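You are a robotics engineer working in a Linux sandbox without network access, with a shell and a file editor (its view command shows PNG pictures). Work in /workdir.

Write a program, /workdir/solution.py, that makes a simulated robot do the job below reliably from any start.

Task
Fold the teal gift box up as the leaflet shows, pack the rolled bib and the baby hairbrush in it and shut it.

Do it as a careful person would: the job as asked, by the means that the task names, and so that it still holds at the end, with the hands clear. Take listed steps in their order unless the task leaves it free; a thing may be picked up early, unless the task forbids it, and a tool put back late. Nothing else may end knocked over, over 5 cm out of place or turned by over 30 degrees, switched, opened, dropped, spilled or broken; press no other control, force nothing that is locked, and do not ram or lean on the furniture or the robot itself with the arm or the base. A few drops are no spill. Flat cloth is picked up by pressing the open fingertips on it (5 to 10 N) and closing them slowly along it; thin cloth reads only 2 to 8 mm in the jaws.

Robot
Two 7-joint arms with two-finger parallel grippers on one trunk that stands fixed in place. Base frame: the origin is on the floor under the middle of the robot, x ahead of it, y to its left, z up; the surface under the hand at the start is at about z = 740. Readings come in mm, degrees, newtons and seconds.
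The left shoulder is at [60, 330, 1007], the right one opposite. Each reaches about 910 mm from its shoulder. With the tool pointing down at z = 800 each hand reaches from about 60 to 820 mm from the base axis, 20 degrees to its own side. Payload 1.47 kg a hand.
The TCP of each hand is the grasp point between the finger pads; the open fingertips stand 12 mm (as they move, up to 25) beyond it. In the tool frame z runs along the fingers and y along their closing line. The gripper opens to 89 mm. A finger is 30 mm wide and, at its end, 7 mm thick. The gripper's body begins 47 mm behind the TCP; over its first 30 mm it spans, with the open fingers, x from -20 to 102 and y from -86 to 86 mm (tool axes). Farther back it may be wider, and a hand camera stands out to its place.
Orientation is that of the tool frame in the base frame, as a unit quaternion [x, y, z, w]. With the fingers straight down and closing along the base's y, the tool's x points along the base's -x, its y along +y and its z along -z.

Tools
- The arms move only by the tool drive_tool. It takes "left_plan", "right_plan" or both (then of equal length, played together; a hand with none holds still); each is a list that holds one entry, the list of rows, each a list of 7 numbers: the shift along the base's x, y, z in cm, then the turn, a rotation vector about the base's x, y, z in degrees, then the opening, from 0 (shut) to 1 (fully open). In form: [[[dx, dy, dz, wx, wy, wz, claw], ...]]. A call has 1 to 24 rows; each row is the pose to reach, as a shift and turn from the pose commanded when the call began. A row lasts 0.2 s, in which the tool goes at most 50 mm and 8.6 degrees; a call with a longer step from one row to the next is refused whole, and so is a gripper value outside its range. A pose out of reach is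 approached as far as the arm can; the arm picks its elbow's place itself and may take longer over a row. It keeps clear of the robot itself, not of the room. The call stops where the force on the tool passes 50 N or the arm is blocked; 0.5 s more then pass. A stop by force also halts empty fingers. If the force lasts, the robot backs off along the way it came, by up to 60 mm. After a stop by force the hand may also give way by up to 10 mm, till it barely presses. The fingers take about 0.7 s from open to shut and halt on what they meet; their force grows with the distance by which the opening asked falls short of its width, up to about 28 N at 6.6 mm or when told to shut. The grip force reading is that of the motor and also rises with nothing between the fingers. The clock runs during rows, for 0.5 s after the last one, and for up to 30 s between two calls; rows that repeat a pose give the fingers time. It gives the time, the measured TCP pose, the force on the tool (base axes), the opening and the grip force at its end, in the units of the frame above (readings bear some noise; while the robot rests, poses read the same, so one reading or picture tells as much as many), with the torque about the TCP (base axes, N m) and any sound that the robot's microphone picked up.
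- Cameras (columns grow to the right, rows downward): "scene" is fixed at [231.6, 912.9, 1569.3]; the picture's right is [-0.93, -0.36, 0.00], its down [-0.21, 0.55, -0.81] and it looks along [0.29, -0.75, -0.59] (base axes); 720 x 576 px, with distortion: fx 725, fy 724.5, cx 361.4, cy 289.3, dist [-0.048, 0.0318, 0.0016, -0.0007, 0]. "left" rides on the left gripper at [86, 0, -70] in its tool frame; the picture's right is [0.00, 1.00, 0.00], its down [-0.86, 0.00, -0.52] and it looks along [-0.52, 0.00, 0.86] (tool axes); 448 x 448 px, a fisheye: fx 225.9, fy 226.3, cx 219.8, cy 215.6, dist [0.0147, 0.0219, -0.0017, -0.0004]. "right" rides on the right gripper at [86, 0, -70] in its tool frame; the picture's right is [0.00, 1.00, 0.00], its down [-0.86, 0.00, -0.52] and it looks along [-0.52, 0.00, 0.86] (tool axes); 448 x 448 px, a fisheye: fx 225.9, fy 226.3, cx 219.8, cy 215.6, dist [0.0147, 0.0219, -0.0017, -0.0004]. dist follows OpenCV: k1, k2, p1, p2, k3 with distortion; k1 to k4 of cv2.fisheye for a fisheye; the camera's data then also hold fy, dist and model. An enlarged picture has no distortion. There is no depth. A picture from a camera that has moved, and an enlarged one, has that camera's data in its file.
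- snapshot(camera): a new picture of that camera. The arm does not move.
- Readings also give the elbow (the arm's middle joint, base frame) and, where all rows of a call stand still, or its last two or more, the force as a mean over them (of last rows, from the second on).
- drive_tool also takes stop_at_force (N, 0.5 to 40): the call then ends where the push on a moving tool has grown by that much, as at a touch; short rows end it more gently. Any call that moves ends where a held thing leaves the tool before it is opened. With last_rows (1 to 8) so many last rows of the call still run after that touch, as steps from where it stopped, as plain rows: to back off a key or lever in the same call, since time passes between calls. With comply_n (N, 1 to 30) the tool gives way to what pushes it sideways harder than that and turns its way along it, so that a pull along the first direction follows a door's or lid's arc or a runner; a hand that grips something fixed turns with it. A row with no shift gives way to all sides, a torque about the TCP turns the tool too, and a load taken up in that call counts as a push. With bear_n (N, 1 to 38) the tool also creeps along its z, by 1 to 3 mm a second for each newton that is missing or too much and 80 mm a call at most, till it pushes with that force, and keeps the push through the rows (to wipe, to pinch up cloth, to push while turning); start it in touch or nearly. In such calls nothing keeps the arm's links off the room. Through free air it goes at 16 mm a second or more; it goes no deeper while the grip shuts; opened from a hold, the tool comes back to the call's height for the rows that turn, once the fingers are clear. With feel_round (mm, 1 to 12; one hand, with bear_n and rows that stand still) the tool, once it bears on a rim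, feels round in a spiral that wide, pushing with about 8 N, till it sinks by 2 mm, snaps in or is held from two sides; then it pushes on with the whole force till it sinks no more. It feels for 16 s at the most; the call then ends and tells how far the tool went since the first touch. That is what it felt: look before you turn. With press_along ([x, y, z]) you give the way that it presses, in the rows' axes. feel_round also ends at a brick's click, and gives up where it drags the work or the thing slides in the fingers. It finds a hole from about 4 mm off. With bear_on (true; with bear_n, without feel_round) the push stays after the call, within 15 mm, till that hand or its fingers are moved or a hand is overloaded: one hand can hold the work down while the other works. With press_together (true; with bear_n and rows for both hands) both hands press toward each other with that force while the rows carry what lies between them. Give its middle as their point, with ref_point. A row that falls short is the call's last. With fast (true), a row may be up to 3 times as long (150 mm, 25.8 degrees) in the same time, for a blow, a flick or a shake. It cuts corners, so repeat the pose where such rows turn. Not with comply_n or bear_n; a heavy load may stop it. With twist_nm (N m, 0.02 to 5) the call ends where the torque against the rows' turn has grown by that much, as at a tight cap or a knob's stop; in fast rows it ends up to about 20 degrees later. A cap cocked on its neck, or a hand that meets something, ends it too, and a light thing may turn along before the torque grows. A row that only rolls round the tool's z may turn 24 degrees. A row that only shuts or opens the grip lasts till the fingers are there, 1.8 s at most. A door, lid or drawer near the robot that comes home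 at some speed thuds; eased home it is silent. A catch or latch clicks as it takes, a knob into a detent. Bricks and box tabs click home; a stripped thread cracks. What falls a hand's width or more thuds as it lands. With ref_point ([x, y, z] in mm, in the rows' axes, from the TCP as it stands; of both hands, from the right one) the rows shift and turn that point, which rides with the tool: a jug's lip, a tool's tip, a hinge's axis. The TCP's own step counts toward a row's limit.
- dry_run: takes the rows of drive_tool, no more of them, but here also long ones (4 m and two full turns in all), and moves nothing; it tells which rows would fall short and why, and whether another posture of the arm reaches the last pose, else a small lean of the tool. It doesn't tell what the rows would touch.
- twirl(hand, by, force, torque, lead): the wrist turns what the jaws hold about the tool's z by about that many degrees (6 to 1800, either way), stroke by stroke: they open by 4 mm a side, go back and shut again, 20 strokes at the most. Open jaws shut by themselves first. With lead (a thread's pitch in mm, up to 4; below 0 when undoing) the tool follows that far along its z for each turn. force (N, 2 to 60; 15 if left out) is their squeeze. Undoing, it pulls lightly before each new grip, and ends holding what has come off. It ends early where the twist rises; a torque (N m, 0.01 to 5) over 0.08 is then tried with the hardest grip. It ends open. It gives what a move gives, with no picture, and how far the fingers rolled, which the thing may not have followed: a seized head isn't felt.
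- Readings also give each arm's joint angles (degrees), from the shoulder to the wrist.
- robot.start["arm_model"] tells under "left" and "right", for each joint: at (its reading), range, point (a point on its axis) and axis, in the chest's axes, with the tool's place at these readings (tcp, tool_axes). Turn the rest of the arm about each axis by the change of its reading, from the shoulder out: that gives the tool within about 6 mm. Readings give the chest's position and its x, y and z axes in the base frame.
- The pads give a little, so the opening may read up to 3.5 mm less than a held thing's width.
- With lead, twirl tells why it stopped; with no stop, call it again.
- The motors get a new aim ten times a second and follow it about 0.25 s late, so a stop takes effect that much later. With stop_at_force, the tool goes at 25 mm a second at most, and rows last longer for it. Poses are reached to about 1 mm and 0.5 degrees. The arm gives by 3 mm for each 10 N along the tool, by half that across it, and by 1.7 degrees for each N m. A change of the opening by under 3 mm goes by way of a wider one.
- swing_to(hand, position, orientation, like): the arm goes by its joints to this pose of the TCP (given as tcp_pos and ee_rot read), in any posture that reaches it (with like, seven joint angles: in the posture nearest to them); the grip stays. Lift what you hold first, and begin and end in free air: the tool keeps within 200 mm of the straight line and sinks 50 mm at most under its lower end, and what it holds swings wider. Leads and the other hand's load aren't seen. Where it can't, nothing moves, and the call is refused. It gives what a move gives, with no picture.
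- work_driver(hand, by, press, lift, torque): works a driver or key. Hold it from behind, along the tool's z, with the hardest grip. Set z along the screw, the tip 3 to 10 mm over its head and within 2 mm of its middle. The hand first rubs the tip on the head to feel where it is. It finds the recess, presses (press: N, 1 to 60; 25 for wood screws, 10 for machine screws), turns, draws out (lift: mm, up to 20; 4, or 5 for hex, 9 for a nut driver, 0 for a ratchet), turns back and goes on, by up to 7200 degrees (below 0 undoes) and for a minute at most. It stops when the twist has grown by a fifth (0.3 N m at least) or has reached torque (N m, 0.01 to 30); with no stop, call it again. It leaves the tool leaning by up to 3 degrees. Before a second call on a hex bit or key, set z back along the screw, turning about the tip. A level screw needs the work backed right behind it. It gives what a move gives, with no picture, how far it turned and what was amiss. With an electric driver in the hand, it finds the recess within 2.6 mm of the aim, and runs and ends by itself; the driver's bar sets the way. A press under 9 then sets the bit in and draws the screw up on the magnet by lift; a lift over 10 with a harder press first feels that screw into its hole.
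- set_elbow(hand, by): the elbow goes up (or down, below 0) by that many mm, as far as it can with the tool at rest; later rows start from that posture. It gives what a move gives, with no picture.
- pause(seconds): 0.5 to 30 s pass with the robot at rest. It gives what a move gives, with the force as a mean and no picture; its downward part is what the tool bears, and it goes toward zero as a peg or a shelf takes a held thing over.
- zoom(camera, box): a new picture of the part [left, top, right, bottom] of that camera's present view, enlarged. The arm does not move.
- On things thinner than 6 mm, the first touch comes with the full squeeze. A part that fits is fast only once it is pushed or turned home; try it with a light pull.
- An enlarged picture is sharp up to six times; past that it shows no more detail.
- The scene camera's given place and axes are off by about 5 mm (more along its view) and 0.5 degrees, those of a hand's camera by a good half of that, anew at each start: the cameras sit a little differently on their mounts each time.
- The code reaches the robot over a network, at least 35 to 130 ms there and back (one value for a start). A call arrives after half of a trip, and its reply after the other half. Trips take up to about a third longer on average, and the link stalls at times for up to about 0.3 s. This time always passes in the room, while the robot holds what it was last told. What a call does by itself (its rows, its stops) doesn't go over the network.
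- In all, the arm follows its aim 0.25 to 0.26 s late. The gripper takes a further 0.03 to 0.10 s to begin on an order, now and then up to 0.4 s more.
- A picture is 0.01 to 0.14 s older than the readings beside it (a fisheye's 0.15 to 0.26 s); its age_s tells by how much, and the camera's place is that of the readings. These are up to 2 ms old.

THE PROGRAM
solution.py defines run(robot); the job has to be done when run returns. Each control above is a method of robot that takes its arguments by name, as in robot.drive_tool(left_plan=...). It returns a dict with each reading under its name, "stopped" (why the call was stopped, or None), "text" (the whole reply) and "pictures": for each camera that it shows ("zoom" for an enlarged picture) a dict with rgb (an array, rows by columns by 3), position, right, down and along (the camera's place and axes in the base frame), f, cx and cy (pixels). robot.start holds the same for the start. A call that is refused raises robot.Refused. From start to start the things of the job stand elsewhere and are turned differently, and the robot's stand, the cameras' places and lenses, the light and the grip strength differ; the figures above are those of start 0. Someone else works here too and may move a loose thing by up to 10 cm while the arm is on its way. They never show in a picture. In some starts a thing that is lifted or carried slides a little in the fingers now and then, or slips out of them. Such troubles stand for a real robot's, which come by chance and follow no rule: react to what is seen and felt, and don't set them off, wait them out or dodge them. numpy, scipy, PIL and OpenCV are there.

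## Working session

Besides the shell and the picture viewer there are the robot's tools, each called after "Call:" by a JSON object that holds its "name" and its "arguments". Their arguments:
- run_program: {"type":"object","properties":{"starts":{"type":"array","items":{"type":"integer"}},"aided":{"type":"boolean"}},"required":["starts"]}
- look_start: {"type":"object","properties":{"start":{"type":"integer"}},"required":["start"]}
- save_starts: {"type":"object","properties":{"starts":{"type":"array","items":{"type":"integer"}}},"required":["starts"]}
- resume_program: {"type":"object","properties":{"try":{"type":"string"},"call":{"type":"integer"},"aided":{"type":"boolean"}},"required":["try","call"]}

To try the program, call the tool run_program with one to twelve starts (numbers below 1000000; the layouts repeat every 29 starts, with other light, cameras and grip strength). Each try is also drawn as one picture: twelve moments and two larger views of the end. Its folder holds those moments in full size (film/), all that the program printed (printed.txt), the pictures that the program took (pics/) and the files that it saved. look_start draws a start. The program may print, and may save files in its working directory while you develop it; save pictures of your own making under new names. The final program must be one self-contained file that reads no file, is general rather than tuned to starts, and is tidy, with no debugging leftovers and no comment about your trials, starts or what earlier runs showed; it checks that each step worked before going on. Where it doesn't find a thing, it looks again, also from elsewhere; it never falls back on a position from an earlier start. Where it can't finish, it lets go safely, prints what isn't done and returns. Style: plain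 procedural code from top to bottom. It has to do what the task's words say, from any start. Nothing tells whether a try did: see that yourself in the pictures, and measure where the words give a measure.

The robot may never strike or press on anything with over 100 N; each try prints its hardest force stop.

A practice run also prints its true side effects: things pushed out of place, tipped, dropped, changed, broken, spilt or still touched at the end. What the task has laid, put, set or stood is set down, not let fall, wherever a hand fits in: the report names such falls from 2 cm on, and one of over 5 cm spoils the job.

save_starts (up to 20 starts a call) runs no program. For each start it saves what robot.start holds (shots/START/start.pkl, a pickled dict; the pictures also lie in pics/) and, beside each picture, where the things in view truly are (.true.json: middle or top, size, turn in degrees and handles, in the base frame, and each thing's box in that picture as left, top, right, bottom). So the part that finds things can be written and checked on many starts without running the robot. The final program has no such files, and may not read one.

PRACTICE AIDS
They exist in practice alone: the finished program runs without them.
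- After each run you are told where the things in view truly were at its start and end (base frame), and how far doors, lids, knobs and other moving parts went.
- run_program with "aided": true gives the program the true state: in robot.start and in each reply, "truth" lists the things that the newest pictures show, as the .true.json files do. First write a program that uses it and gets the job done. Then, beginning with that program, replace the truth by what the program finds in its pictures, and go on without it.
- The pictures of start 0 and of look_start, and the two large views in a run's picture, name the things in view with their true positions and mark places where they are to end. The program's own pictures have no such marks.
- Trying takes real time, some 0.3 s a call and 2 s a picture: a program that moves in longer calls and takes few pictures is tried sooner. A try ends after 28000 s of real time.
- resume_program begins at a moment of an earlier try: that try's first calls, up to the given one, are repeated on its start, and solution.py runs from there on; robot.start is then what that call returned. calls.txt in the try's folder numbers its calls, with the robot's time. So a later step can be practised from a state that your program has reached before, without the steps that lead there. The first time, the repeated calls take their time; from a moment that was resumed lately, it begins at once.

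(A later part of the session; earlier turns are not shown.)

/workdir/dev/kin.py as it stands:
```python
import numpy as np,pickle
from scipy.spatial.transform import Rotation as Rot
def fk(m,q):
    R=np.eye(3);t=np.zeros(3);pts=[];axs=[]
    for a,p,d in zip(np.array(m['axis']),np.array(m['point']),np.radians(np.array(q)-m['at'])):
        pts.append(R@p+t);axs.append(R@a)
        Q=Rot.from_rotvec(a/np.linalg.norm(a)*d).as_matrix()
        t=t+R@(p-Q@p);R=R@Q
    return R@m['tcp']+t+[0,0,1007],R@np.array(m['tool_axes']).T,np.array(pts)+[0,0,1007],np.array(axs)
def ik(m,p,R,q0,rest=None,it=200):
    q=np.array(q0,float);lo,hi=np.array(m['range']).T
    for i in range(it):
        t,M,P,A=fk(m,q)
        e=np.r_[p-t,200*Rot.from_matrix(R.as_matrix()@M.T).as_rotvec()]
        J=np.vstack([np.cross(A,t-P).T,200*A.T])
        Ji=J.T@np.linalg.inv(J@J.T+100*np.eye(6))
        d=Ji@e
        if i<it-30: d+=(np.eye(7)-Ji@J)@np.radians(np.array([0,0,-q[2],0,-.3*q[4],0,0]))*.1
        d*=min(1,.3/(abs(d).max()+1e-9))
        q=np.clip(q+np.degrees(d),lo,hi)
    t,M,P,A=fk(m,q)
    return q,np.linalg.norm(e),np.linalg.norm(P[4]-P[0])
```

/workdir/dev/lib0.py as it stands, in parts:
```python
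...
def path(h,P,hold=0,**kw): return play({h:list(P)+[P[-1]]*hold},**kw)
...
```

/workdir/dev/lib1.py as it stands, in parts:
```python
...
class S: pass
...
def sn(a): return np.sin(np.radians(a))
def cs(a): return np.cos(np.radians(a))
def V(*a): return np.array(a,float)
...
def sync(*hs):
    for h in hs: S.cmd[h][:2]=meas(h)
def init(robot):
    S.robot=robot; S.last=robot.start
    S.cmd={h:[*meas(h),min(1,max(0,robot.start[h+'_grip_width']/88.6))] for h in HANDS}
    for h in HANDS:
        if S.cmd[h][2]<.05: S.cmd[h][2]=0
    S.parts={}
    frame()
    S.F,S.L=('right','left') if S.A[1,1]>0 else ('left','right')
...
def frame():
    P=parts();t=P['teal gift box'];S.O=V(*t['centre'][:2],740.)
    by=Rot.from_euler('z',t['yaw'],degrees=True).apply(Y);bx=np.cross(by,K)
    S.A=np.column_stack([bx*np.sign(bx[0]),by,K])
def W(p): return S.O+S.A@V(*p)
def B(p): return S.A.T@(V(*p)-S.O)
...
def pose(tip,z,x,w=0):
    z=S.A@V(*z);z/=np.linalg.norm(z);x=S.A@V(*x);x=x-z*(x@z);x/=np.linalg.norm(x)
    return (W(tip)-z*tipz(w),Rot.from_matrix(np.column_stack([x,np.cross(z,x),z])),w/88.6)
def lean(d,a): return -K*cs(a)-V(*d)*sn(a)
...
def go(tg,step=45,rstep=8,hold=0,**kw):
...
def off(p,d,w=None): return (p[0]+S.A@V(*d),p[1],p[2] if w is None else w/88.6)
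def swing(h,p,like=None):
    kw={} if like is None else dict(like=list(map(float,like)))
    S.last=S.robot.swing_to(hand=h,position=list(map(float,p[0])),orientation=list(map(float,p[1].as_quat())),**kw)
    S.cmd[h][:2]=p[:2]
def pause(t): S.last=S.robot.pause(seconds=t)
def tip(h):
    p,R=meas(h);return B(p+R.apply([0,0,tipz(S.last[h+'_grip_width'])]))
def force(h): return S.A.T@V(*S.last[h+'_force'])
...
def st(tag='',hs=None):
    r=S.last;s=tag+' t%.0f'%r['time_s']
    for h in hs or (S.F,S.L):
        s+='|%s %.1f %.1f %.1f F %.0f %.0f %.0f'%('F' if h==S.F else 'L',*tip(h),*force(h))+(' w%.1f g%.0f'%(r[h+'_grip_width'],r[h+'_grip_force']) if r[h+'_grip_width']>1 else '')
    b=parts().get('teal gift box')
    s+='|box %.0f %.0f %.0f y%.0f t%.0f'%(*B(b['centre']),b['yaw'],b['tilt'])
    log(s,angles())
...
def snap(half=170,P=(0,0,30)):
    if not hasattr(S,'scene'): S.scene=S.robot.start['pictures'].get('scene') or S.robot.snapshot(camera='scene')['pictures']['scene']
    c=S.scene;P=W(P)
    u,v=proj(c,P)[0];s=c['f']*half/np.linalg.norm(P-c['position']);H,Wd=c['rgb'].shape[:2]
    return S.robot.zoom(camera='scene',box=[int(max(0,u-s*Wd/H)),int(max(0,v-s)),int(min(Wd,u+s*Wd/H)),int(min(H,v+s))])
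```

View /workdir/tmp/a.png

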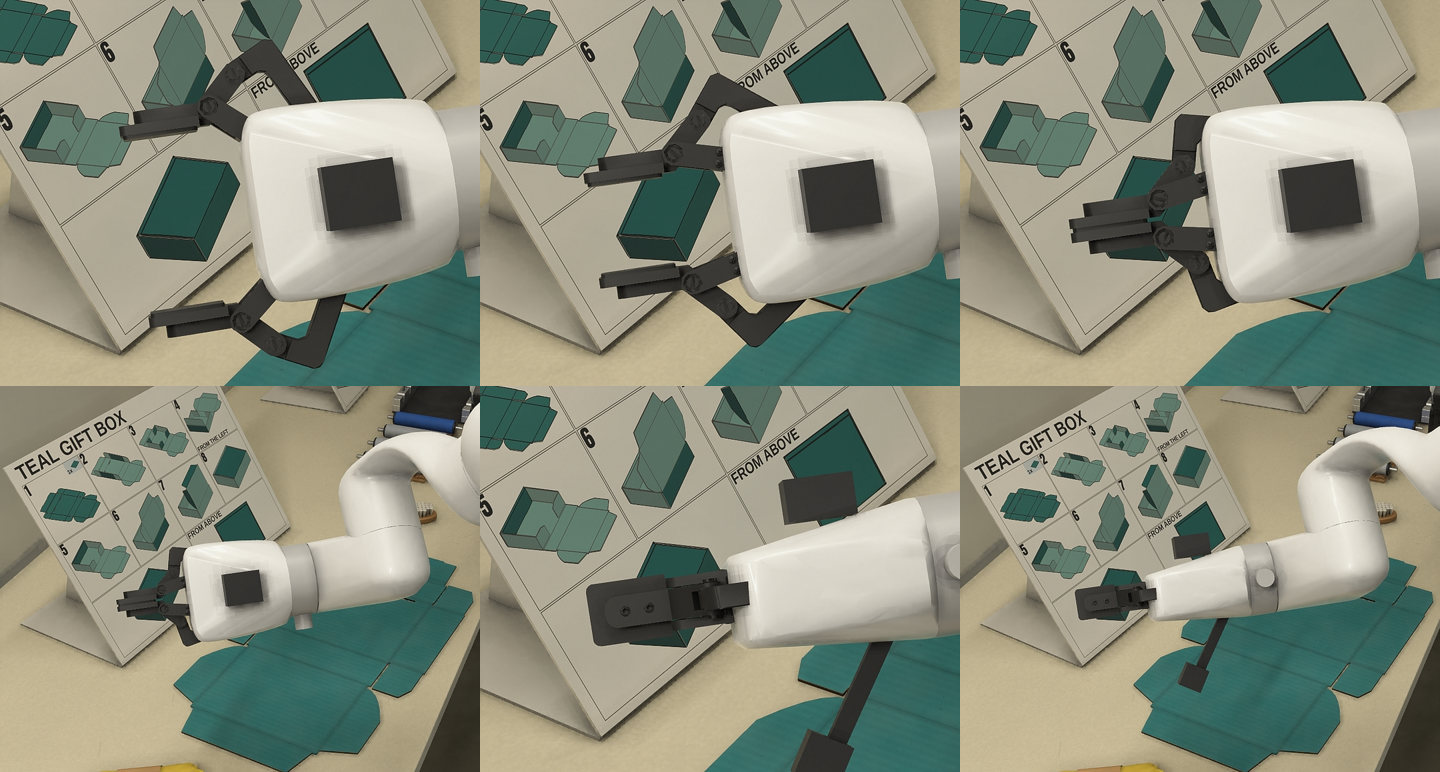

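```bash
cd /workdir && cat > dev/fitc.py <<'E'
import sys,glob;sys.path.insert(0,'/workdir/dev')
from kin import *
np.set_printoptions(precision=2,suppress=True,linewidth=200)
M=pickle.load(open('/workdir/shots/0/start.pkl','rb'))['arm_model']
D=np.vstack([np.loadtxt(f) for a in sys.argv[1:] for f in glob.glob(f'/workdir/runs/{a}*/rec.txt')])
A=[];b=[];info=[]
for d in D:
    h='left' if d[0] else 'right';cp,cq,mp,mq,F,T,q=d[1:4],d[4:8],d[8:11],d[11:15],d[15:18],d[18:21],d[21:28]
    if np.linalg.norm(F)<4 or np.linalg.norm(mp-cp)>30 or d[28]>1: continue
    t,R,P,Ax=fk(M[h],q);z=R[:,2];t=t+24*z
    J=np.cross(Ax,t-P).T
    c=[J[:,j]*(J[:,j]@F) for j in range(7)]
    cols=[c[0],c[1],c[2],c[3],c[4]+c[5]+c[6],z*(z@F)*1e5,(F-z*(z@F))*1e5]
    e=mp+Rot.from_quat(mq).apply([0,0,24])-cp-Rot.from_quat(cq).apply([0,0,24])
    A.append(np.array(cols).T);b.append(e);info.append((h[0],F))
A=np.array(A);b=np.array(b)
from scipy.optimize import nnls
x,_=nnls(A.reshape(-1,A.shape[-1])*1e-6,b.ravel())
print(len(A),'c (1e-6 rad/Nmm)',x)
r=b-A@x*1e-6
print('rms',r.std(0),'of',np.sqrt((b**2).mean(0)))
for x in ([1,1,1,1,3,3,1.5],[.7,1,1,1,2.5,2.7,1],[.5,.95,1.3,1,3,2.4,1.2]): print(x,np.sqrt(((b-A@x*1e-6)**2).mean(0)))
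E
python3 dev/fitc.py 023 024
```

```text
58 c (1e-6 rad/Nmm) [0.83 0.8  0.87 1.29 1.13 2.6  1.92]
rms [0.69 0.6  0.94] of [ 7.15  3.23 16.47]
[1, 1, 1, 1, 3, 3, 1.5] [0.97 0.77 1.93]
[0.7, 1, 1, 1, 2.5, 2.7, 1] [0.76 0.77 1.36]
[0.5, 0.95, 1.3, 1, 3, 2.4, 1.2] [0.74 0.57 1.03]
```

```bash
cd /workdir
python3 - <<'E'
s=open('/workdir/dev/lib1.py').read()
s=s.replace("    S.parts={}\n","    S.parts={};S.model=robot.start.get('arm_model') or pickle.load(open('/workdir/shots/0/start.pkl','rb'))['arm_model']\n")
import pickle
m=pickle.load(open('/workdir/shots/0/start.pkl','rb'))['arm_model']
s=s.replace("pickle.load(open('/workdir/shots/0/start.pkl','rb'))['arm_model']","MODEL0")
s+="MODEL0=%r\n"%m
s+='''
def fk(h,q):
    m=S.model[h];R=np.eye(3);t=np.zeros(3);pts=[];axs=[]
    for a,p,d in zip(np.array(m['axis']),np.array(m['point']),np.radians(np.array(q)-m['at'])):
        pts.append(R@p+t);axs.append(R@a)
        Q=Rot.from_rotvec(a/np.linalg.norm(a)*d).as_matrix()
        t=t+R@(p-Q@p);R=R@Q
    return R@m['tcp']+t,R@np.array(m['tool_axes']).T,np.array(pts),np.array(axs)
def under(h,p,f):
    t,R,P,A=fk(h,S.last[h+'_joint angles']);z=R[:,2];J=np.cross(A,t+24*z-P).T
    C=J*V(.83,.83,.87,1.25,1.2,1.2,1.2)*1e-6@J.T+.18*np.eye(3)+.09*np.outer(z,z)
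    return (p[0]-C@S.A@V(*f),p[1],p[2])
'''
open('/workdir/dev/lib1.py','w').write(s)
E
cat > dev/m1.py <<'E'
def low(a): return 14*sn(a)
def shut(p,d,a=25):
    """Shut fingers leaning by a toward d, camera on that side, lowest corner at p's height."""
    return pose(V(*p)+K*low(a),lean(d,a),d)
def drag(O2,yaw2=0):
    F,L=S.F,S.L;P={F:(V(0,-165,3),-Y),L:(V(0,285,3),Y)};N=12
    go({h:[shut(p+K*60,d,20),shut(p+K*5,d,20)] for h,(p,d) in P.items()});sync(F,L)
    at=lambda h:shut(*P[h],20)
    go({h:[at(h),under(h,at(h),K*N)] for h in P},step=5);st('pressed')
    def stage(c2,a):
        c1=W((0,60,0));A1=S.A;T={F:[],L:[]};old={h:at(h)[0] for h in P}
        for t in np.linspace(0,1,int(max(np.linalg.norm(c2-c1)/15,abs(a)*225/15))+3)[1:]:
            S.A=Rot.from_euler('z',a*t).as_matrix()@A1;S.O=c1+(c2-c1)*t-S.A@V(0,60,0)
            for h in P:
                v=S.A.T@(at(h)[0]-old[h]);old[h]=at(h)[0]
                T[h].append(under(h,at(h),K*N-.37*N*v/(np.linalg.norm(v)+1e-9)))
        go({h:T[h]+[under(h,at(h),K*N)] for h in P});st('dragged')
    stage(W((0,60,0)),np.radians(yaw2)-np.arctan2(S.A[1,0],S.A[0,0]))
    stage(O2+S.A@V(0,60,0),0)
    go({h:[at(h),shut(p+K*70,d,20)] for h,(p,d) in P.items()});sync(F,L);st('up');frame()
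def press(h,p,d,a=25,N=25):
    p=V(*p)
    go({h:[shut(p+K*70,d,a),shut(p+K*5,d,a)]});sync(h)
    S.hold=(h,p,d,a,N)
    go({h:[shut(p,d,a),held()]},step=6);st('held')
def held(f=(0,0,0)):
    h,p,d,a,N=S.hold
    return under(h,shut(p,d,a),V(*f)+K*N)
def slide(v):
    h,p,d,a,N=S.hold;v=V(*v);f=-.35*N*v/np.linalg.norm(v);a0=held(f);S.O=S.O+S.A@v
    go({h:[a0,held(f),held()]},step=15);S.O=S.O+S.A@((tip(h)-p)*[1,1,0]);st('slid')
def unhold():
    h,p,d,a,N=S.hold
    go({h:[shut(p,d,a),shut(p+K*80,d,a)]},step=20);sync(h)
def overfold(P,hp,n,Lp,M,d,end,a=20,N=13,wait=0):
    hp=V(*hp);n=V(*n);H=S.hold[0]
    at=lambda u,z:shut(hp+n*u+K*z,d,a)
    go({P:[at(Lp+11,70),at(Lp+11,3)]});sync(P)
    def arc(ts,lift):
        TP,TH=[],[]
        for t in ts:
            r=np.interp(t,[80,110],[Lp,Lp-11])
            if t<50:
                push=np.interp(t,[15,50],[N,M/r*1.5]);f=n*push-K*(M*min(1,t/8)-push*r*sn(t))/(r*cs(t))
            else: f=(n*sn(t)-K*cs(t))*M/r+n*np.interp(t,[50,70],[1.5,0]);push=f@n
            z=1.5+r*sn(t)-1.5*cs(t)-np.interp(t,[30,50,80,110],[lift,5,5,0])
            TP.append(under(P,at(r*cs(t)+1.5*sn(t)+6,z),f));TH.append(held(-n*push*.7))
        return {P:TP,H:TH}
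    def edge():
        go({P:[at(Lp+11,1),at(Lp+11,0),under(P,at(Lp+10,0),K*2.5+n),under(P,at(Lp+6,0),K*2.5+n*2),under(P,at(Lp+6,0),K*2.5+n*N/2),under(P,at(Lp+6,0),K*2.5+n*N)],
            H:[held()]*4+[held(-n*N*.35),held(-n*N*.7)]},hold=1);st('edge')
    edge()
    go(arc([4,8,13,18,23],0));st('first')
    go({P:[at(Lp+11,20),at(Lp+11,3)],H:held()});st('rest')
    edge()
    go(arc([10,15,20,25,30,35,40,45,50],4));st('50')
    go(arc([60,70,80]+list(range(90,end,10))+[end],4));st('end')
    if wait: pause(wait)
    go({P:arc([120,105,90,75],4)[P]+[at(38,47),at(38,85)]});sync(P);st('free')
def ear(P,sx,sy,end=150,wait=2,z=15):
    hp=V(sx*98,sy*73.4,z);d=-X*.6*(sx>0)+Y*sy*.8;a=18 if sx>0 else 12
    def at(t,r=38,gap=0,up=0):
        e=Y*sy*cs(t)-X*sx*sn(t);m=Y*sy*sn(t)+X*sx*cs(t)
        s=max(16*abs(m[1])+6*abs(m[0]),9*abs(m[1])+13*abs(m[0]))
        return pose(hp+e*r+m*(1.5+s+gap)+K*up,lean(d/np.linalg.norm(d),a),Y*sy)
    go({P:[at(0,gap=22,up=70),at(0,gap=22)]});sync(P)
    for ts in ([0,15,30,45],[60,75,90],[105,120,135,end]):
        go({P:[at(t) for t in ts]});st('ear%d'%ts[-1],[P])
    pause(wait)
    go({P:[at(t) for t in (130,110,90,70)]+[at(65,up=70)]});sync(P);st('free',[P])
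E
cat > dev/e.py <<'E'
def run(robot):
    init(robot);F,L=S.F,S.L
    go({L:off(S.cmd[L],(0,100,0),0),F:off(S.cmd[F],(0,-50,0),0)})
    swing(L,shut((0,285,120),Y,20),[30,45,8,90,25,35,105])
    swing(F,shut((0,-165,120),-Y,20),[10,35,8,110,30,35,75])
    sync(F,L)
    drag(V(592,-130,740))
    go({F:shut((-100,-60,90),-Y,20)})
    press(L,(0,6,3),Y)
    overfold(F,(-96.5,-6,0),-X,53,170,-Y,135,wait=6)
    go({F:[shut((-96,-80,90),-Y,20),shut((96,-80,90),-Y,20)]})
    slide((-47,0,0))
    overfold(F,(96.5,-6,0),X,53,170,-Y,135,wait=6)
    ear(F,1,-1);ear(F,-1,-1)
    snap()
    go({F:shut((0,-100,90),-Y)})
    unhold();go({L:shut((0,100,90),Y)});frame()
    press(F,(0,-6,3),-Y)
    ear(L,1,1);ear(L,-1,1)
    go({L:shut((0,100,90),Y)})
    unhold();go({F:shut((0,-170,90),-Y)});frame();snap()
    press(L,(0,15,3),Y)
E
cat dev/lib1.py dev/m1.py dev/e.py > solution.py
```

```text
(no output)
```

Call:
{"name": "run_program", "arguments": {"starts": [0], "aided": true}}

```text
start 0: the program ran to its end; ended at 127 s after 67 calls; force stops 1, the hardest at 50 N; side effects: gift box is still touched; picture: runs/025_start0/film.png
truly, at the start (base frame, mm): teal gift box middle [609.0, -131.0, 741.0], turned -7.0 degrees; rolled bib middle [717.0, 280.0, 753.0], turned 29.0 degrees; teal gift box inside top [609.0, -130.0, 743.0], turned -7.0 degrees; baby hairbrush middle [629.0, -412.0, 752.0], turned 24.0 degrees; teal gift box left front ear middle [475.0, -218.0, 741.0], turned to -0.0 degrees (shut 90.0, open 0.0); teal gift box inner wall middle [590.0, -293.0, 741.0], turned to -0.0 degrees (shut 90.0, open 0.0); teal gift box wall top middle [593.0, -264.0, 741.0], turned to -0.0 degrees (shut 90.0, open 0.0); teal gift box front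 wall middle [597.0, -234.0, 741.0], turned to -0.0 degrees (shut 90.0, open 0.0); teal gift box left lid wing middle [522.0, 85.0, 741.0], turned to 0.0 degrees (shut 90.0, open 0.0); teal gift box left back ear middle [499.0, -15.0, 741.0], turned to 0.0 degrees (shut 90.0, open 0.0); teal gift box left side middle [487.0, -117.0, 741.0], turned to 0.0 degrees (shut 90.0, open 0.0); teal gift box lid middle [633.0, 68.0, 741.0], turned to 0.0 degrees (shut 90.0, open 0.0); thumb nut middle [525.0, -560.0, 748.0], turned 90.0 degrees; teal gift box back wall middle [622.0, -29.0, 741.0], turned to -0.0 degrees (shut 90.0, open 0.0); teal gift box right front ear middle [719.0, -248.0, 741.0], turned to -0.0 degrees (shut 90.0, open 0.0); teal gift box lid flap middle [644.0, 161.0, 741.0], turned to 0.0 degrees (shut 90.0, open 0.0)
truly, at the end (base frame, mm): teal gift box middle [578.0, -125.0, 741.0], turned -7.0 degrees; rolled bib middle [717.0, 280.0, 753.0], turned 29.0 degrees; teal gift box inside top [578.0, -123.0, 743.0], turned -7.0 degrees; baby hairbrush middle [629.0, -412.0, 752.0], turned 24.0 degrees; teal gift box back wall middle [590.0, -22.0, 741.0], turned to 0.1 degrees (shut 90.0, open 0.0); teal gift box right back ear middle [661.0, -55.0, 774.0], turned to 79.7 degrees (shut 90.0, open 0.0); teal gift box right side middle [680.0, -136.0, 767.0], turned to 76.6 degrees (shut 90.0, open 0.0); teal gift box inner wall middle [560.0, -286.0, 742.0], turned to 0.5 degrees (shut 90.0, open 0.0); teal gift box right front ear middle [643.0, -208.0, 774.0], turned to 85.1 degrees (shut 90.0, open 0.0); teal gift box wall top middle [563.0, -257.0, 742.0], turned to 1.1 degrees (shut 90.0, open 0.0); teal gift box left side middle [456.0, -111.0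, 744.0], turned to 4.8 degrees (shut 90.0, open 0.0); teal gift box front wall middle [566.0, -227.0, 742.0], turned to 0.0 degrees (shut 90.0, open 0.0); teal gift box left back ear middle [468.0, -9.0, 744.0], turned to 1.2 degrees (shut 90.0, open 0.0); teal gift box lid middle [601.0, 75.0, 742.0], turned to -0.1 degrees (shut 90.0, open 0.0); teal gift box left front ear middle [444.0, -213.0, 744.0], turned to -0.0 degrees (shut 90.0, open 0.0); teal gift box left lid wing middle [490.0, 91.0, 742.0], turned to 0.1 degrees (shut 90.0, open 0.0)
truly, parts that move: teal gift box left front ear turns from 90 (shut) to 0 (open) degrees: -0 at the start, -0 to -0 on the way, -0 at the end; teal gift box inner wall turns from 90 (shut) to 0 (open) degrees: -0 at the start, -0 to 0.5 on the way, 0.5 at the end; teal gift box wall top turns from 90 (shut) to 0 (open) degrees: -0 at the start, -0.1 to 5 on the way, 1.1 at the end; teal gift box front wall turns from 90 (shut) to 0 (open) degrees: -0 at the start, -7.2 to 0.3 on the way, 0 at the end; teal gift box left lid wing turns from 90 (shut) to 0 (open) degrees: 0 at the start, 0 to 0.1 on the way, 0.1 at the end; teal gift box left back ear turns from 90 (shut) to 0 (open) degrees: 0 at the start, 0 to 1.6 on the way, 1.2 at the end; teal gift box left side turns from 90 (shut) to 0 (open) degrees: 0 at the start, 0 to 4.8 on the way, 4.8 at the end; teal gift box lid turns from 90 (shut) to 0 (open) degrees: 0 at the start, -0.3 to 0 on the way, -0.1 at the end
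```

```bash
cd /workdir; cut -c1-250 $(ls -d runs/*|tail -1)/log.txt
```

```text
pressed t15|F -1.1 -164.4 7.6 F -0 1 10|L 0.6 285.0 7.7 F 0 -0 11|box 0 0 2 y-7 t0 
dragged t16|F -1.9 -165.0 7.6 F -1 -1 10|L 1.7 286.3 7.6 F 3 0 11|box -4 0 1 y-2 t0 
dragged t18|F 0.5 -164.8 7.7 F 4 -1 11|L 1.9 286.0 7.6 F 2 0 12|box 3 0 2 y-1 t0 
up t19|F 0.2 -165.2 78.9 F -0 0 0|L 0.3 284.6 78.2 F 1 -2 -0|box 1 0 2 y-1 t0 
held t25|F -100.8 -59.2 94.5 F -0 -1 0|L -0.3 6.2 8.9 F -1 0 25|box 0 0 1 y-1 t0 
edge t28|F -154.3 -5.5 5.2 F -10 1 3|L -0.3 6.2 8.9 F 7 0 26|box 0 0 1 y-1 t0 
first t29|F -145.2 -6.4 28.1 F 1 -1 0|L -0.3 6.2 8.9 F 7 -1 25|box 0 0 1 y-1 t0 
rest t30|F -161.1 -5.8 8.0 F -0 0 0|L -0.3 6.2 8.9 F 0 -0 26|box 0 0 1 y-1 t0 
edge t32|F -154.5 -6.0 5.2 F -10 1 3|L -0.3 6.2 8.9 F 7 1 26|box 0 0 1 y-1 t0 
50 t35|F -134.5 -6.1 43.7 F 0 0 1|L -0.3 6.2 8.9 F 3 -1 24|box 0 0 1 y-1 t0 ls=5
end t37|F -73.3 -6.1 36.7 F -0 -0 0|L -0.3 6.2 8.9 F 2 -1 26|box 0 0 1 y-1 t0 ls=5
free t46|F -135.6 -5.9 90.1 F -1 -0 -1|L -0.4 6.2 8.9 F 2 -0 25|box 0 0 1 y-1 t0 ls=5
   ! stopped in row 4 (left hand): the force on the tool passed its limit at 50 N (the readings are from after the stop); the commanded pose is now the measured one
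slid t49|F 107.7 -82.0 94.0 F -0 -1 1|L -0.0 6.0 9.8 F -1 0 0|box 1 0 1 y-1 t0 ls=5
edge t52|F 156.1 -7.1 5.3 F 14 1 2|L 0.7 6.4 9.0 F -7 0 24|box 2 -1 1 y-1 t0 ls=5
first t54|F 151.2 -7.3 24.1 F 10 0 -0|L 0.6 6.2 9.0 F -6 0 24|box 2 -1 1 y-1 t0 ls=5 rs=22
rest t55|F 160.7 -7.0 8.4 F 1 1 0|L 0.5 6.3 8.8 F 1 -0 23|box 2 -1 1 y-1 t0 ls=5 rs=5
edge t57|F 156.3 -7.5 5.3 F 14 1 3|L 0.5 6.2 8.8 F -7 1 24|box 1 -1 1 y-1 t0 ls=5 rs=5
50 t59|F 138.0 -7.4 41.8 F 4 -2 -1|L 0.4 6.2 8.8 F -2 1 26|box 1 -1 1 y-1 t0 ls=5 rs=51
end t62|F 73.7 -6.7 36.9 F 4 -0 3|L 0.4 6.2 8.8 F -2 1 25|box 1 -1 1 y-1 t0 ls=5 rs=135
free t71|F 133.2 -7.4 87.5 F 1 -1 0|L 0.4 6.2 8.8 F -2 1 25|box 1 -1 1 y-1 t0 ls=5 rs=79
ear45 t74|F 87.7 -118.1 16.8 F 10 -5 0|box -3 -1 2 y-4 t1 fw=-2 ls=5 rfe=19 rs=101 wt=2
ear90 t75|F 70.9 -111.5 22.4 F 16 -19 4|box -6 2 4 y-6 t2 bw=2 fw=-7 lbe=2 ls=5 rfe=36 rs=102 wt=5
ear150 t77|F 63.4 -49.3 15.6 F 0 0 -0|box -5 4 1 y-6 t0 ls=5 rfe=150 rs=71
free t82|F 71.7 -106.5 86.4 F 1 -0 1|box -5 4 1 y-6 t0 ls=5 rfe=85 rs=71
ear45 t85|F -82.9 -112.2 14.1 F 0 0 0|box -5 4 1 y-6 t0 ls=5 rfe=85 rs=71
ear90 t86|F -59.0 -89.8 14.4 F -1 -0 0|box -5 4 1 y-6 t0 ls=5 rfe=85 rs=71
ear150 t87|F -63.6 -48.2 14.3 F 1 0 1|box -5 4 1 y-6 t0 ls=5 rfe=85 rs=71
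free t92|F -70.9 -106.9 84.0 F 0 -0 0|box -5 3 1 y-7 t0 ls=5 rfe=85 rs=71
held t99|F -1.1 -6.2 8.8 F 2 -0 22|L -5.7 96.0 95.9 F -0 1 -1|box 0 0 1 y-7 t0 ls=5 rfe=85 rs=71
ear45 t102|L 82.8 113.1 12.1 F 1 1 0|box -1 -0 1 y-7 t0 ls=5 rbe=41 rfe=85 rs=91
ear90 t103|L 59.1 92.1 12.7 F -0 1 0|box -1 -0 1 y-7 t0 ls=5 rbe=87 rfe=85 rs=88
ear150 t105|L 62.6 49.5 12.5 F -1 1 0|box -1 -0 1 y-7 t0 ls=5 rbe=143 rfe=85 rs=77
free t109|L 70.0 105.9 83.2 F 1 -0 1|box -1 -0 1 y-7 t0 ls=5 rbe=80 rfe=85 rs=77
ear45 t113|L -83.0 113.2 14.6 F -0 -0 -1|box -1 -0 1 y-7 t0 ls=5 rbe=80 rfe=85 rs=77
ear90 t114|L -59.3 91.5 14.0 F -1 0 -0|box -1 -0 1 y-7 t0 ls=5 rbe=80 rfe=85 rs=77
ear150 t115|L -63.2 49.3 14.6 F 0 1 -0|box -1 -0 1 y-7 t0 ls=5 rbe=80 rfe=85 rs=77
free t120|L -70.6 106.2 85.4 F -1 1 -0|box -1 -0 1 y-7 t0 ls=5 rbe=80 rfe=85 rs=77
held t127|F 1.0 -170.3 97.7 F 0 0 0|L 0.2 15.2 8.9 F 1 -1 23|box 0 0 1 y-7 t0 ls=5 rbe=80 rfe=85 rs=77
```

```bash
cd /workdir
python3 - <<'E'
s=open('/workdir/dev/m1.py').read()
s=s[:s.index('def held')]+'''
def held(f=(0,0,0),N=None):
    h,p,d,a,N0=S.hold
    return under(h,shut(p,d,a),V(*f)+K*(N or N0))
def slide(v):
    h,p,d,a,N=S.hold;v=V(*v);f=-3.5*v/np.linalg.norm(v);a0=[held(N=10),held(f,10)];S.O=S.O+S.A@v
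    go({h:a0+[held(f,10),held(N=10),held()]},step=10);S.O=S.O+S.A@((tip(h)-p)*[1,1,0]);st('slid')
def unhold():
    h,p,d,a,N=S.hold
    go({h:[shut(p,d,a),shut(p+K*80,d,a)]},step=20);sync(h)
def land(P,at,Lp,n,N):
    H=S.hold[0];u=Lp+6
    for k in range(3):
        r=go({P:[at(u+5,1),at(u+5,0),under(P,at(u+4,0),K*2.5+n),under(P,at(u,0),K*2.5+n*2),under(P,at(u,0),K*2.5+n*N/2),under(P,at(u,0),K*2.5+n*N)],
            H:[held()]*4+[held(-n*N*.35),held(-n*N*.7)]},hold=2);st('edge')
        return
def overfold(P,hp,n,Lp,M,d,end,a=20,N=17,wait=0):
    hp=V(*hp);n=V(*n);H=S.hold[0]
    at=lambda u,z:shut(hp+n*u+K*z,d,a)
    go({P:[at(Lp+11,70),at(Lp+11,3)]});sync(P)
    def arc(ts,lift):
        TP,TH=[],[]
        for t in ts:
            r=np.interp(t,[80,110],[Lp,Lp-11])
            if t<50:
                push=np.interp(t,[20,50],[N,M/r*1.5]);f=n*push-K*max(0,M*min(1,t/8)-push*r*sn(t))/(r*cs(t))
            else: f=(n*sn(t)-K*cs(t))*M/r+n*np.interp(t,[50,70],[1.5,0]);push=f@n
            z=1.5+r*sn(t)-1.5*cs(t)-np.interp(t,[30,50,80,110],[lift,5,5,0])
            TP.append(under(P,at(r*cs(t)+1.5*sn(t)+6,z),f));TH.append(held(-n*push*.7))
        return {P:TP,H:TH}
    raised=False
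    for k in range(6):
        land(P,at,Lp,n,N)
        if raised:
            go(arc([8,14,20,25,30,35,40,45,50],4),hold=3);st('50')
            if force(P)@n>1.8: break
        else:
            go(arc([4,9,16,24],0),hold=2);st('first');raised=force(P)@n>4
        go({P:[at(Lp+11,tip(P)[2]-3),at(Lp+11,3)],H:held()});sync(P);st('rest')
    go(arc([60,70,80]+list(range(90,end,10))+[end],4));st('end')
    if wait: pause(wait)
    go({P:arc([120,105,90,75],4)[P]+[at(38,47),at(38,85)]});sync(P);st('free')
def ear(P,sx,sy,end=145,wait=2,z=8,a=20):
    hp=V(sx*98,sy*73.4,z)
    def at(t,r=38,gap=0,up=0):
        e=Y*sy*cs(t)-X*sx*sn(t);m=Y*sy*sn(t)+X*sx*cs(t)
        s=max(15*abs(m[1])+6*abs(m[0]),9*abs(m[1])+13*abs(m[0]))
        return shut(hp+e*r+m*(1.5+s+gap)+K*up,Y*sy,a)
    go({P:[at(0,r=30,gap=22,up=70),at(0,r=30,gap=22)]});sync(P)
    for ts in ([0,15,30,45],[60,75,90],[105,120,135,end]):
        go({P:[at(t,r=np.interp(t,[30,90],[30,38])) for t in ts]});st('ear%d'%ts[-1],[P])
    pause(wait)
    go({P:[at(t) for t in (130,110,90,70)]+[at(65,up=70)]});sync(P);st('free',[P])
def front():
    P,H=S.F,S.hold[0];n=-Y;Lc=110;M=225;N=9
    def at(u,z,w=0): return pose((0,-76.5-u-w/2,z),-K,X,w)
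    go({P:[at(Lc+11,70),at(Lc+11,3)]});sync(P)
    land(P,at,Lc,n,N)
    def arc(ts,w=0):
        TP=[]
        for t in ts:
            push=np.interp(t,[12,45,70],[N,4,2.2])
            f=n*push-K*max(0,M*min(1,t/12)-push*Lc*sn(t))/(Lc*max(.3,cs(t)))
            TP.append(under(P,at(Lc*cs(t)+1.5*sn(t)+6,1.5+Lc*sn(t)-1.5*cs(t)-np.interp(t,[25,60],[0,5.5]),w),f))
        return TP
    go({P:arc([3,7,12,18,25]),H:held(Y*3)},hold=2);st('25')
    go({P:arc([32,40,48,56]),H:held()},hold=2);st('56');snap()
    go({P:arc([64],22)+arc([72,80,90],44)},hold=2);st('90');snap()
    def roll(t):
        r=np.interp(t,[0,40],[51.5,40])
        return under(P,at(-r*sn(t)+1.5*cs(t)+np.interp(t,[60,90],[6,4]),54.5+r*cs(t)+1.5*sn(t),44),(n*cs(t)+K*sn(t))*M/r)
    go({P:[roll(t) for t in (10,20,30,40,50)]});st('r50');snap()
    go({P:[roll(t) for t in (60,70,80,90)]});st('r90');snap()
    unhold()
    go({P:pose((0,-62,22),-K,X,44)},step=10);st('down');snap()
    go({P:[pose((0,-67,18),-K,X,30),pose((0,-71,15),-K,X,18),pose((0,-73,14),-K,X,0)]},hold=4);st('shut');snap()
    go({P:pose((0,-73,14),-K,X,40)},hold=2);go({P:pose((0,-73,90),-K,X,40)});sync(P);st('free');snap()
'''
open('/workdir/dev/m1.py','w').write(s)
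s=open('/workdir/dev/e.py').read()
s+="    front()\n"
open('/workdir/dev/e.py','w').write(s)
E
cat dev/lib1.py dev/m1.py dev/e.py > solution.py
```

```text
(no output)
```

Call:
{"name": "run_program", "arguments": {"starts": [0], "aided": true}}

```text
start 0: the program ran to its end; ended at 165 s after 92 calls; force stops 0; side effects: none; picture: runs/026_start0/film.png
truly, at the start (base frame, mm): teal gift box middle [609.0, -131.0, 741.0], turned -7.0 degrees; rolled bib middle [717.0, 280.0, 753.0], turned 29.0 degrees; teal gift box inside top [609.0, -130.0, 743.0], turned -7.0 degrees; baby hairbrush middle [629.0, -412.0, 752.0], turned 24.0 degrees; teal gift box left front ear middle [475.0, -218.0, 741.0], turned to -0.0 degrees (shut 90.0, open 0.0); teal gift box inner wall middle [590.0, -293.0, 741.0], turned to -0.0 degrees (shut 90.0, open 0.0); teal gift box wall top middle [593.0, -264.0, 741.0], turned to -0.0 degrees (shut 90.0, open 0.0); teal gift box front wall middle [597.0, -234.0, 741.0], turned to -0.0 degrees (shut 90.0, open 0.0); teal gift box left lid wing middle [522.0, 85.0, 741.0], turned to 0.0 degrees (shut 90.0, open 0.0); teal gift box left back ear middle [499.0, -15.0, 741.0], turned to 0.0 degrees (shut 90.0, open 0.0); teal gift box left side middle [487.0, -117.0, 741.0], turned to 0.0 degrees (shut 90.0, open 0.0); teal gift box lid middle [633.0, 68.0, 741.0], turned to 0.0 degrees (shut 90.0, open 0.0); thumb nut middle [525.0, -560.0, 748.0], turned 90.0 degrees; teal gift box back wall middle [622.0, -29.0, 741.0], turned to -0.0 degrees (shut 90.0, open 0.0); teal gift box right front ear middle [719.0, -248.0, 741.0], turned to -0.0 degrees (shut 90.0, open 0.0); teal gift box lid flap middle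 [644.0, 161.0, 741.0], turned to 0.0 degrees (shut 90.0, open 0.0)
truly, at the end (base frame, mm): teal gift box middle [537.0, -119.0, 742.0], turned -16.0 degrees; rolled bib middle [717.0, 280.0, 753.0], turned 29.0 degrees; teal gift box inside top [538.0, -118.0, 743.0], turned -16.0 degrees; baby hairbrush middle [629.0, -412.0, 752.0], turned 24.0 degrees; teal gift box front wall middle [510.0, -219.0, 742.0], turned to 0.9 degrees (shut 90.0, open 0.0); teal gift box right back ear middle [630.0, -62.0, 773.0], turned to 77.5 degrees (shut 90.0, open 0.0); teal gift box left back ear middle [487.0, -22.0, 774.0], turned to 77.2 degrees (shut 90.0, open 0.0); teal gift box wall top middle [502.0, -248.0, 742.0], turned to -0.8 degrees (shut 90.0, open 0.0); teal gift box right front ear middle [603.0, -244.0, 769.0], turned to 10.2 degrees (shut 90.0, open 0.0); teal gift box right side middle [636.0, -147.0, 768.0], turned to 78.1 degrees (shut 90.0, open 0.0); teal gift box back wall middle [565.0, -20.0, 742.0], turned to 0.0 degrees (shut 90.0, open 0.0); teal gift box left side middle [438.0, -92.0, 767.0], turned to 76.8 degrees (shut 90.0, open 0.0); teal gift box left front ear middle [410.0, -190.0, 767.0], turned to -1.3 degrees (shut 90.0, open 0.0); teal gift box inner wall middle [494.0, -276.0, 742.0], turned to -1.0 degrees (shut 90.0, open 0.0); teal gift box lid middle [591.0, 75.0, 742.0], turned to -0.0 degrees (shut 90.0, open 0.0); teal gift box right lid wing middle [700.0, 48.0, 742.0], turned to 0.1 degrees (shut 90.0, open 0.0)
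truly, parts that move: teal gift box left front ear turns from 90 (shut) to 0 (open) degrees: -0 at the start, -3.4 to -0 on the way, -1.3 at the end; teal gift box inner wall turns from 90 (shut) to 0 (open) degrees: -0 at the start, -1 to 1 on the way, -1 at the end; teal gift box wall top turns from 90 (shut) to 0 (open) degrees: -0 at the start, -0.9 to 6.2 on the way, -0.8 at the end; teal gift box front wall turns from 90 (shut) to 0 (open) degrees: -0 at the start, -9.1 to 1 on the way, 0.9 at the end; teal gift box left lid wing turns from 90 (shut) to 0 (open) degrees: 0 at the start, 0 to 0.1 on the way, 0.1 at the end; teal gift box left back ear turns from 90 (shut) to 0 (open) degrees: 0 at the start, -0.9 to 139 on the way, 77.2 at the end; teal gift box left side turns from 90 (shut) to 0 (open) degrees: 0 at the start, 0 to 134.7 on the way, 76.8 at the end; teal gift box lid turns from 90 (shut) to 0 (open) degrees: 0 at the start, -0.2 to 0.1 on the way, -0 at the end
```

```bash
cd /workdir; cut -c1-250 $(ls -d runs/*|tail -1)/log.txt | tail -n +5
```

```text
held t26|F -100.9 -59.3 95.6 F 0 -0 1|L 0.1 6.2 8.8 F -1 -0 24|box 0 0 1 y-1 t0 
edge t30|F -154.2 -5.4 5.2 F -13 0 2|L -0.1 6.0 9.0 F 9 -0 25|box 0 0 1 y-1 t0 
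first t31|F -148.2 -5.5 27.9 F -10 0 0|L -0.0 6.1 9.0 F 10 -1 26|box 0 0 1 y-1 t0 ls=26
rest t32|F -161.5 -4.4 8.2 F -1 0 1|L -0.0 6.1 9.0 F 1 -1 25|box 0 0 1 y-1 t0 ls=7
edge t34|F -155.2 -7.3 5.1 F -16 -0 5|L -0.1 6.1 9.0 F 11 -1 24|box 0 0 1 y-1 t0 ls=7
50 t37|F -136.6 -7.1 41.1 F -4 0 -2|L 0.0 6.0 9.0 F 2 1 23|box 0 0 1 y-1 t0 ls=51
end t40|F -72.0 -6.8 37.6 F -2 1 4|L -0.1 6.0 9.0 F 3 -1 23|box 0 0 1 y-1 t0 ls=134
free t48|F -135.5 -6.7 89.5 F -0 -1 0|L -0.1 6.0 9.0 F 3 -1 24|box 0 0 1 y-1 t0 ls=78
slid t53|F 143.8 -82.1 94.8 F -0 0 -1|L -0.0 6.0 9.0 F 2 1 25|box 9 -1 1 y-2 t0 ls=78
edge t56|F 151.8 -4.8 7.5 F 5 -1 11|L -0.6 6.2 8.9 F -10 1 23|box 8 -1 1 y-3 t0 ls=78
first t58|F 142.9 -3.6 20.8 F 1 0 0|L 1.0 6.5 9.0 F -6 -3 22|box 10 -1 1 y-3 t0 ls=78
rest t59|F 161.0 -6.6 7.9 F 0 0 -0|L 0.9 6.6 9.0 F 2 -1 23|box 10 -1 1 y-3 t0 ls=78
edge t62|F 151.5 -4.9 7.9 F 6 -1 10|L -0.3 6.8 8.9 F -8 0 23|box 8 -1 1 y-3 t0 ls=78
first t63|F 141.4 -3.0 21.2 F -0 1 0|L 0.1 6.9 8.8 F -8 0 24|box 9 -1 1 y-3 t0 ls=78
rest t64|F 159.4 -5.0 8.3 F 0 0 0|L 0.3 6.9 8.9 F 0 0 24|box 9 -1 1 y-3 t0 ls=78
edge t67|F 157.5 -7.9 6.2 F 16 -1 5|L -1.4 6.8 8.8 F -11 1 25|box 7 -1 1 y-4 t0 ls=78
first t68|F 152.3 -7.9 27.3 F 15 -1 2|L -1.5 6.7 8.8 F -13 3 25|box 6 -1 1 y-4 t0 ls=78 rs=22
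rest t69|F 161.0 -6.2 7.3 F -1 -0 1|L -1.5 6.7 8.9 F -2 1 24|box 6 -1 1 y-4 t0 ls=78 rs=4
edge t72|F 158.3 -8.1 5.9 F 21 -1 2|L -2.4 6.6 8.8 F -14 2 26|box 5 -1 1 y-4 t0 ls=78 rs=5
50 t74|F 139.9 -7.3 43.1 F 5 -2 2|L -1.8 6.6 8.9 F -6 1 26|box 5 -1 1 y-4 t0 ls=78 rs=52
end t77|F 75.0 -5.9 36.7 F 5 0 2|L -1.8 6.6 8.9 F -4 0 25|box 5 -1 1 y-4 t0 ls=78 rs=135
free t86|F 133.7 -5.7 88.3 F 0 0 1|L -1.8 6.6 8.9 F -4 1 24|box 5 -1 1 y-4 t0 ls=78 rs=80
ear45 t90|F 91.9 -110.9 13.9 F 9 -2 -1|box 3 -2 2 y-5 t0 ls=78 rfe=22 rs=96
ear90 t91|F 71.0 -110.5 17.0 F 17 -19 -3|box -4 3 4 y-10 t2 bw=2 fw=-7 ls=78 rfe=24 rs=110 wt=4
ear145 t92|F 78.3 -78.2 23.5 F 17 -26 6|box -6 16 4 y-10 t2 bw=2 fw=-9 ls=78 rbe=-2 rfe=24 rs=112 wt=6
free t97|F 71.9 -104.6 81.8 F 1 0 1|box -11 8 1 y-15 t0 ls=78 rfe=10 rs=80
ear45 t101|F -86.7 -109.1 11.7 F 1 1 1|box -11 8 1 y-15 t0 ls=75 rfe=10 rs=80
ear90 t102|F -59.5 -90.3 11.3 F 0 -0 -0|box -11 8 1 y-15 t0 ls=75 rfe=10 rs=80
ear145 t104|F -61.0 -52.8 12.3 F -0 0 0|box -11 8 1 y-15 t0 ls=75 rfe=10 rs=80
free t108|F -70.3 -107.2 82.0 F 1 0 -0|box -11 8 1 y-16 t0 ls=75 rfe=10 rs=80
held t115|F -1.3 -5.4 8.7 F -1 -0 23|L -14.0 91.0 96.5 F 0 1 0|box 0 0 1 y-15 t0 ls=75 rfe=10 rs=80
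ear45 t119|L 86.9 107.3 12.3 F 1 0 -1|box 0 0 1 y-15 t0 ls=75 rbe=39 rfe=10 rs=91
ear90 t120|L 59.7 89.4 12.5 F 0 1 0|box 0 0 1 y-15 t0 ls=75 rbe=87 rfe=10 rs=88
ear145 t121|L 61.7 51.5 12.4 F 1 -0 1|box 0 0 1 y-15 t0 ls=75 rbe=140 rfe=10 rs=80
free t126|L 70.5 104.7 82.5 F 0 1 -1|box 0 0 1 y-15 t0 ls=75 rbe=78 rfe=10 rs=78
ear45 t129|L -87.6 108.4 12.5 F -1 1 0|box 0 0 1 y-15 t0 lbe=36 ls=91 rbe=78 rfe=10 rs=78
ear90 t130|L -59.2 91.3 13.2 F 0 -0 -0|box 0 0 1 y-15 t0 lbe=86 ls=88 rbe=78 rfe=10 rs=78
ear145 t132|L -62.2 52.9 14.6 F 1 1 0|box 0 0 1 y-15 t0 lbe=139 ls=79 rbe=78 rfe=10 rs=78
free t136|L -72.6 106.0 82.8 F -0 1 -1|box 0 0 1 y-15 t0 lbe=77 ls=77 rbe=78 rfe=10 rs=78
held t143|F 4.1 -168.9 96.1 F -0 0 -0|L 0.2 15.0 8.8 F 0 2 24|box 0 0 1 y-16 t0 lbe=77 ls=77 rbe=78 rfe=10 rs=78
edge t148|F -1.3 -193.0 0.3 F 0 -8 5|L 0.2 15.0 8.6 F 0 6 25|box 0 0 1 y-16 t0 lbe=77 ls=77 rbe=78 rfe=10 rs=78
25 t150|F -1.4 -179.4 46.7 F -0 -0 -1|L 0.2 14.9 8.7 F 1 4 23|box 0 0 1 y-16 t0 lbe=77 ls=77 rbe=78 rfe=10 rs=78
56 t152|F -2.6 -143.3 86.7 F -0 -1 0|L 0.2 15.0 8.7 F 1 2 24|box 0 0 1 y-16 t0 lbe=77 ls=77 rbe=78 rfe=10 rs=78
90 t154|F -2.2 -105.1 106.1 F -1 -0 -0 w43.8 g0|L 0.1 15.0 8.7 F 0 2 24|box 0 0 1 y-16 t0 lbe=77 ls=77 rbe=78 rfe=10 rs=78
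r50 t156|F -3.4 -73.5 79.3 F 0 1 1 w43.8 g0|L 0.1 15.0 8.7 F 1 1 24|box 0 0 1 y-16 t0 lbe=77 ls=77 rbe=78 rfe=10 rs=78
r90 t157|F -2.7 -64.3 51.8 F -0 1 1 w43.8 g0|L 0.1 14.9 8.7 F 1 1 25|box 0 0 1 y-16 t0 lbe=77 ls=77 rbe=78 rfe=10 rs=78
down t160|F 0.1 -63.4 23.2 F -1 -5 5 w43.8 g0|L -0.3 17.8 84.6 F 0 4 -5|box -1 1 2 y-16 t0 lbe=77 ls=77 rbe=78 rfe=10 rs=78
shut t162|F -1.3 -73.3 13.2 F -0 -1 -0|L -0.3 14.2 88.4 F -1 1 0|box -1 1 2 y-16 t0 lbe=77 ls=77 rbe=78 rfe=10 rs=78
free t165|F -1.3 -74.0 89.6 F 0 0 -1 w40.1 g0|L -0.2 14.2 88.4 F -1 0 -0|box -1 1 2 y-16 t0 lbe=77 ls=77 rbe=78 rfe=10 rs=78
```

```bash
cd /workdir && python3 - <<'E'
s=open('/workdir/dev/m1.py').read()
s=s.replace("S.O=S.O+S.A@((tip(h)-p)*[1,1,0]);st('slid')","reframe();st('slid')")
s=s.replace("def unhold","""def reframe():
    h,p,d,a,N=S.hold;q=W(p);d=S.A@d;frame();S.hold=(h,B(q),S.A.T@d,a,N)
def unhold""")
i=s.index('def ear');j=s.index('def front')
s=s[:i]+'''def ear(P,sx,sy,end=148,wait=2,a=20):
    hp=V(sx*98,sy*73.4,0)
    def at(t,gap=0,up=0):
        e=Y*sy*cs(t)-X*sx*sn(t);m=Y*sy*sn(t)+X*sx*cs(t);r=np.interp(t,[20,45,90,145],[49,44,41,36])
        s=max(15*abs(m[1])+6*abs(m[0]),7*abs(m[1])+13*abs(m[0]))
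        return shut(hp+e*r+m*(1.5+s+gap)+K*(up+np.interp(t,[0,45],[5,9])),Y*sy,a)
    go({P:[at(0,gap=20,up=70),at(0,gap=20)]});sync(P)
    for ts in ([0,10,20,30],[45,60,75,90],[105,120,135,end]):
        go({P:[at(t) for t in ts]});st('ear%d'%ts[-1],[P])
    pause(wait)
    go({P:[at(t) for t in (130,110,90,70)]+[at(65,up=70)]});sync(P);st('free',[P])
'''+s[j:]
open('/workdir/dev/m1.py','w').write(s)
E
cat dev/lib1.py dev/m1.py dev/e.py > solution.py
```

```text
(no output)
```

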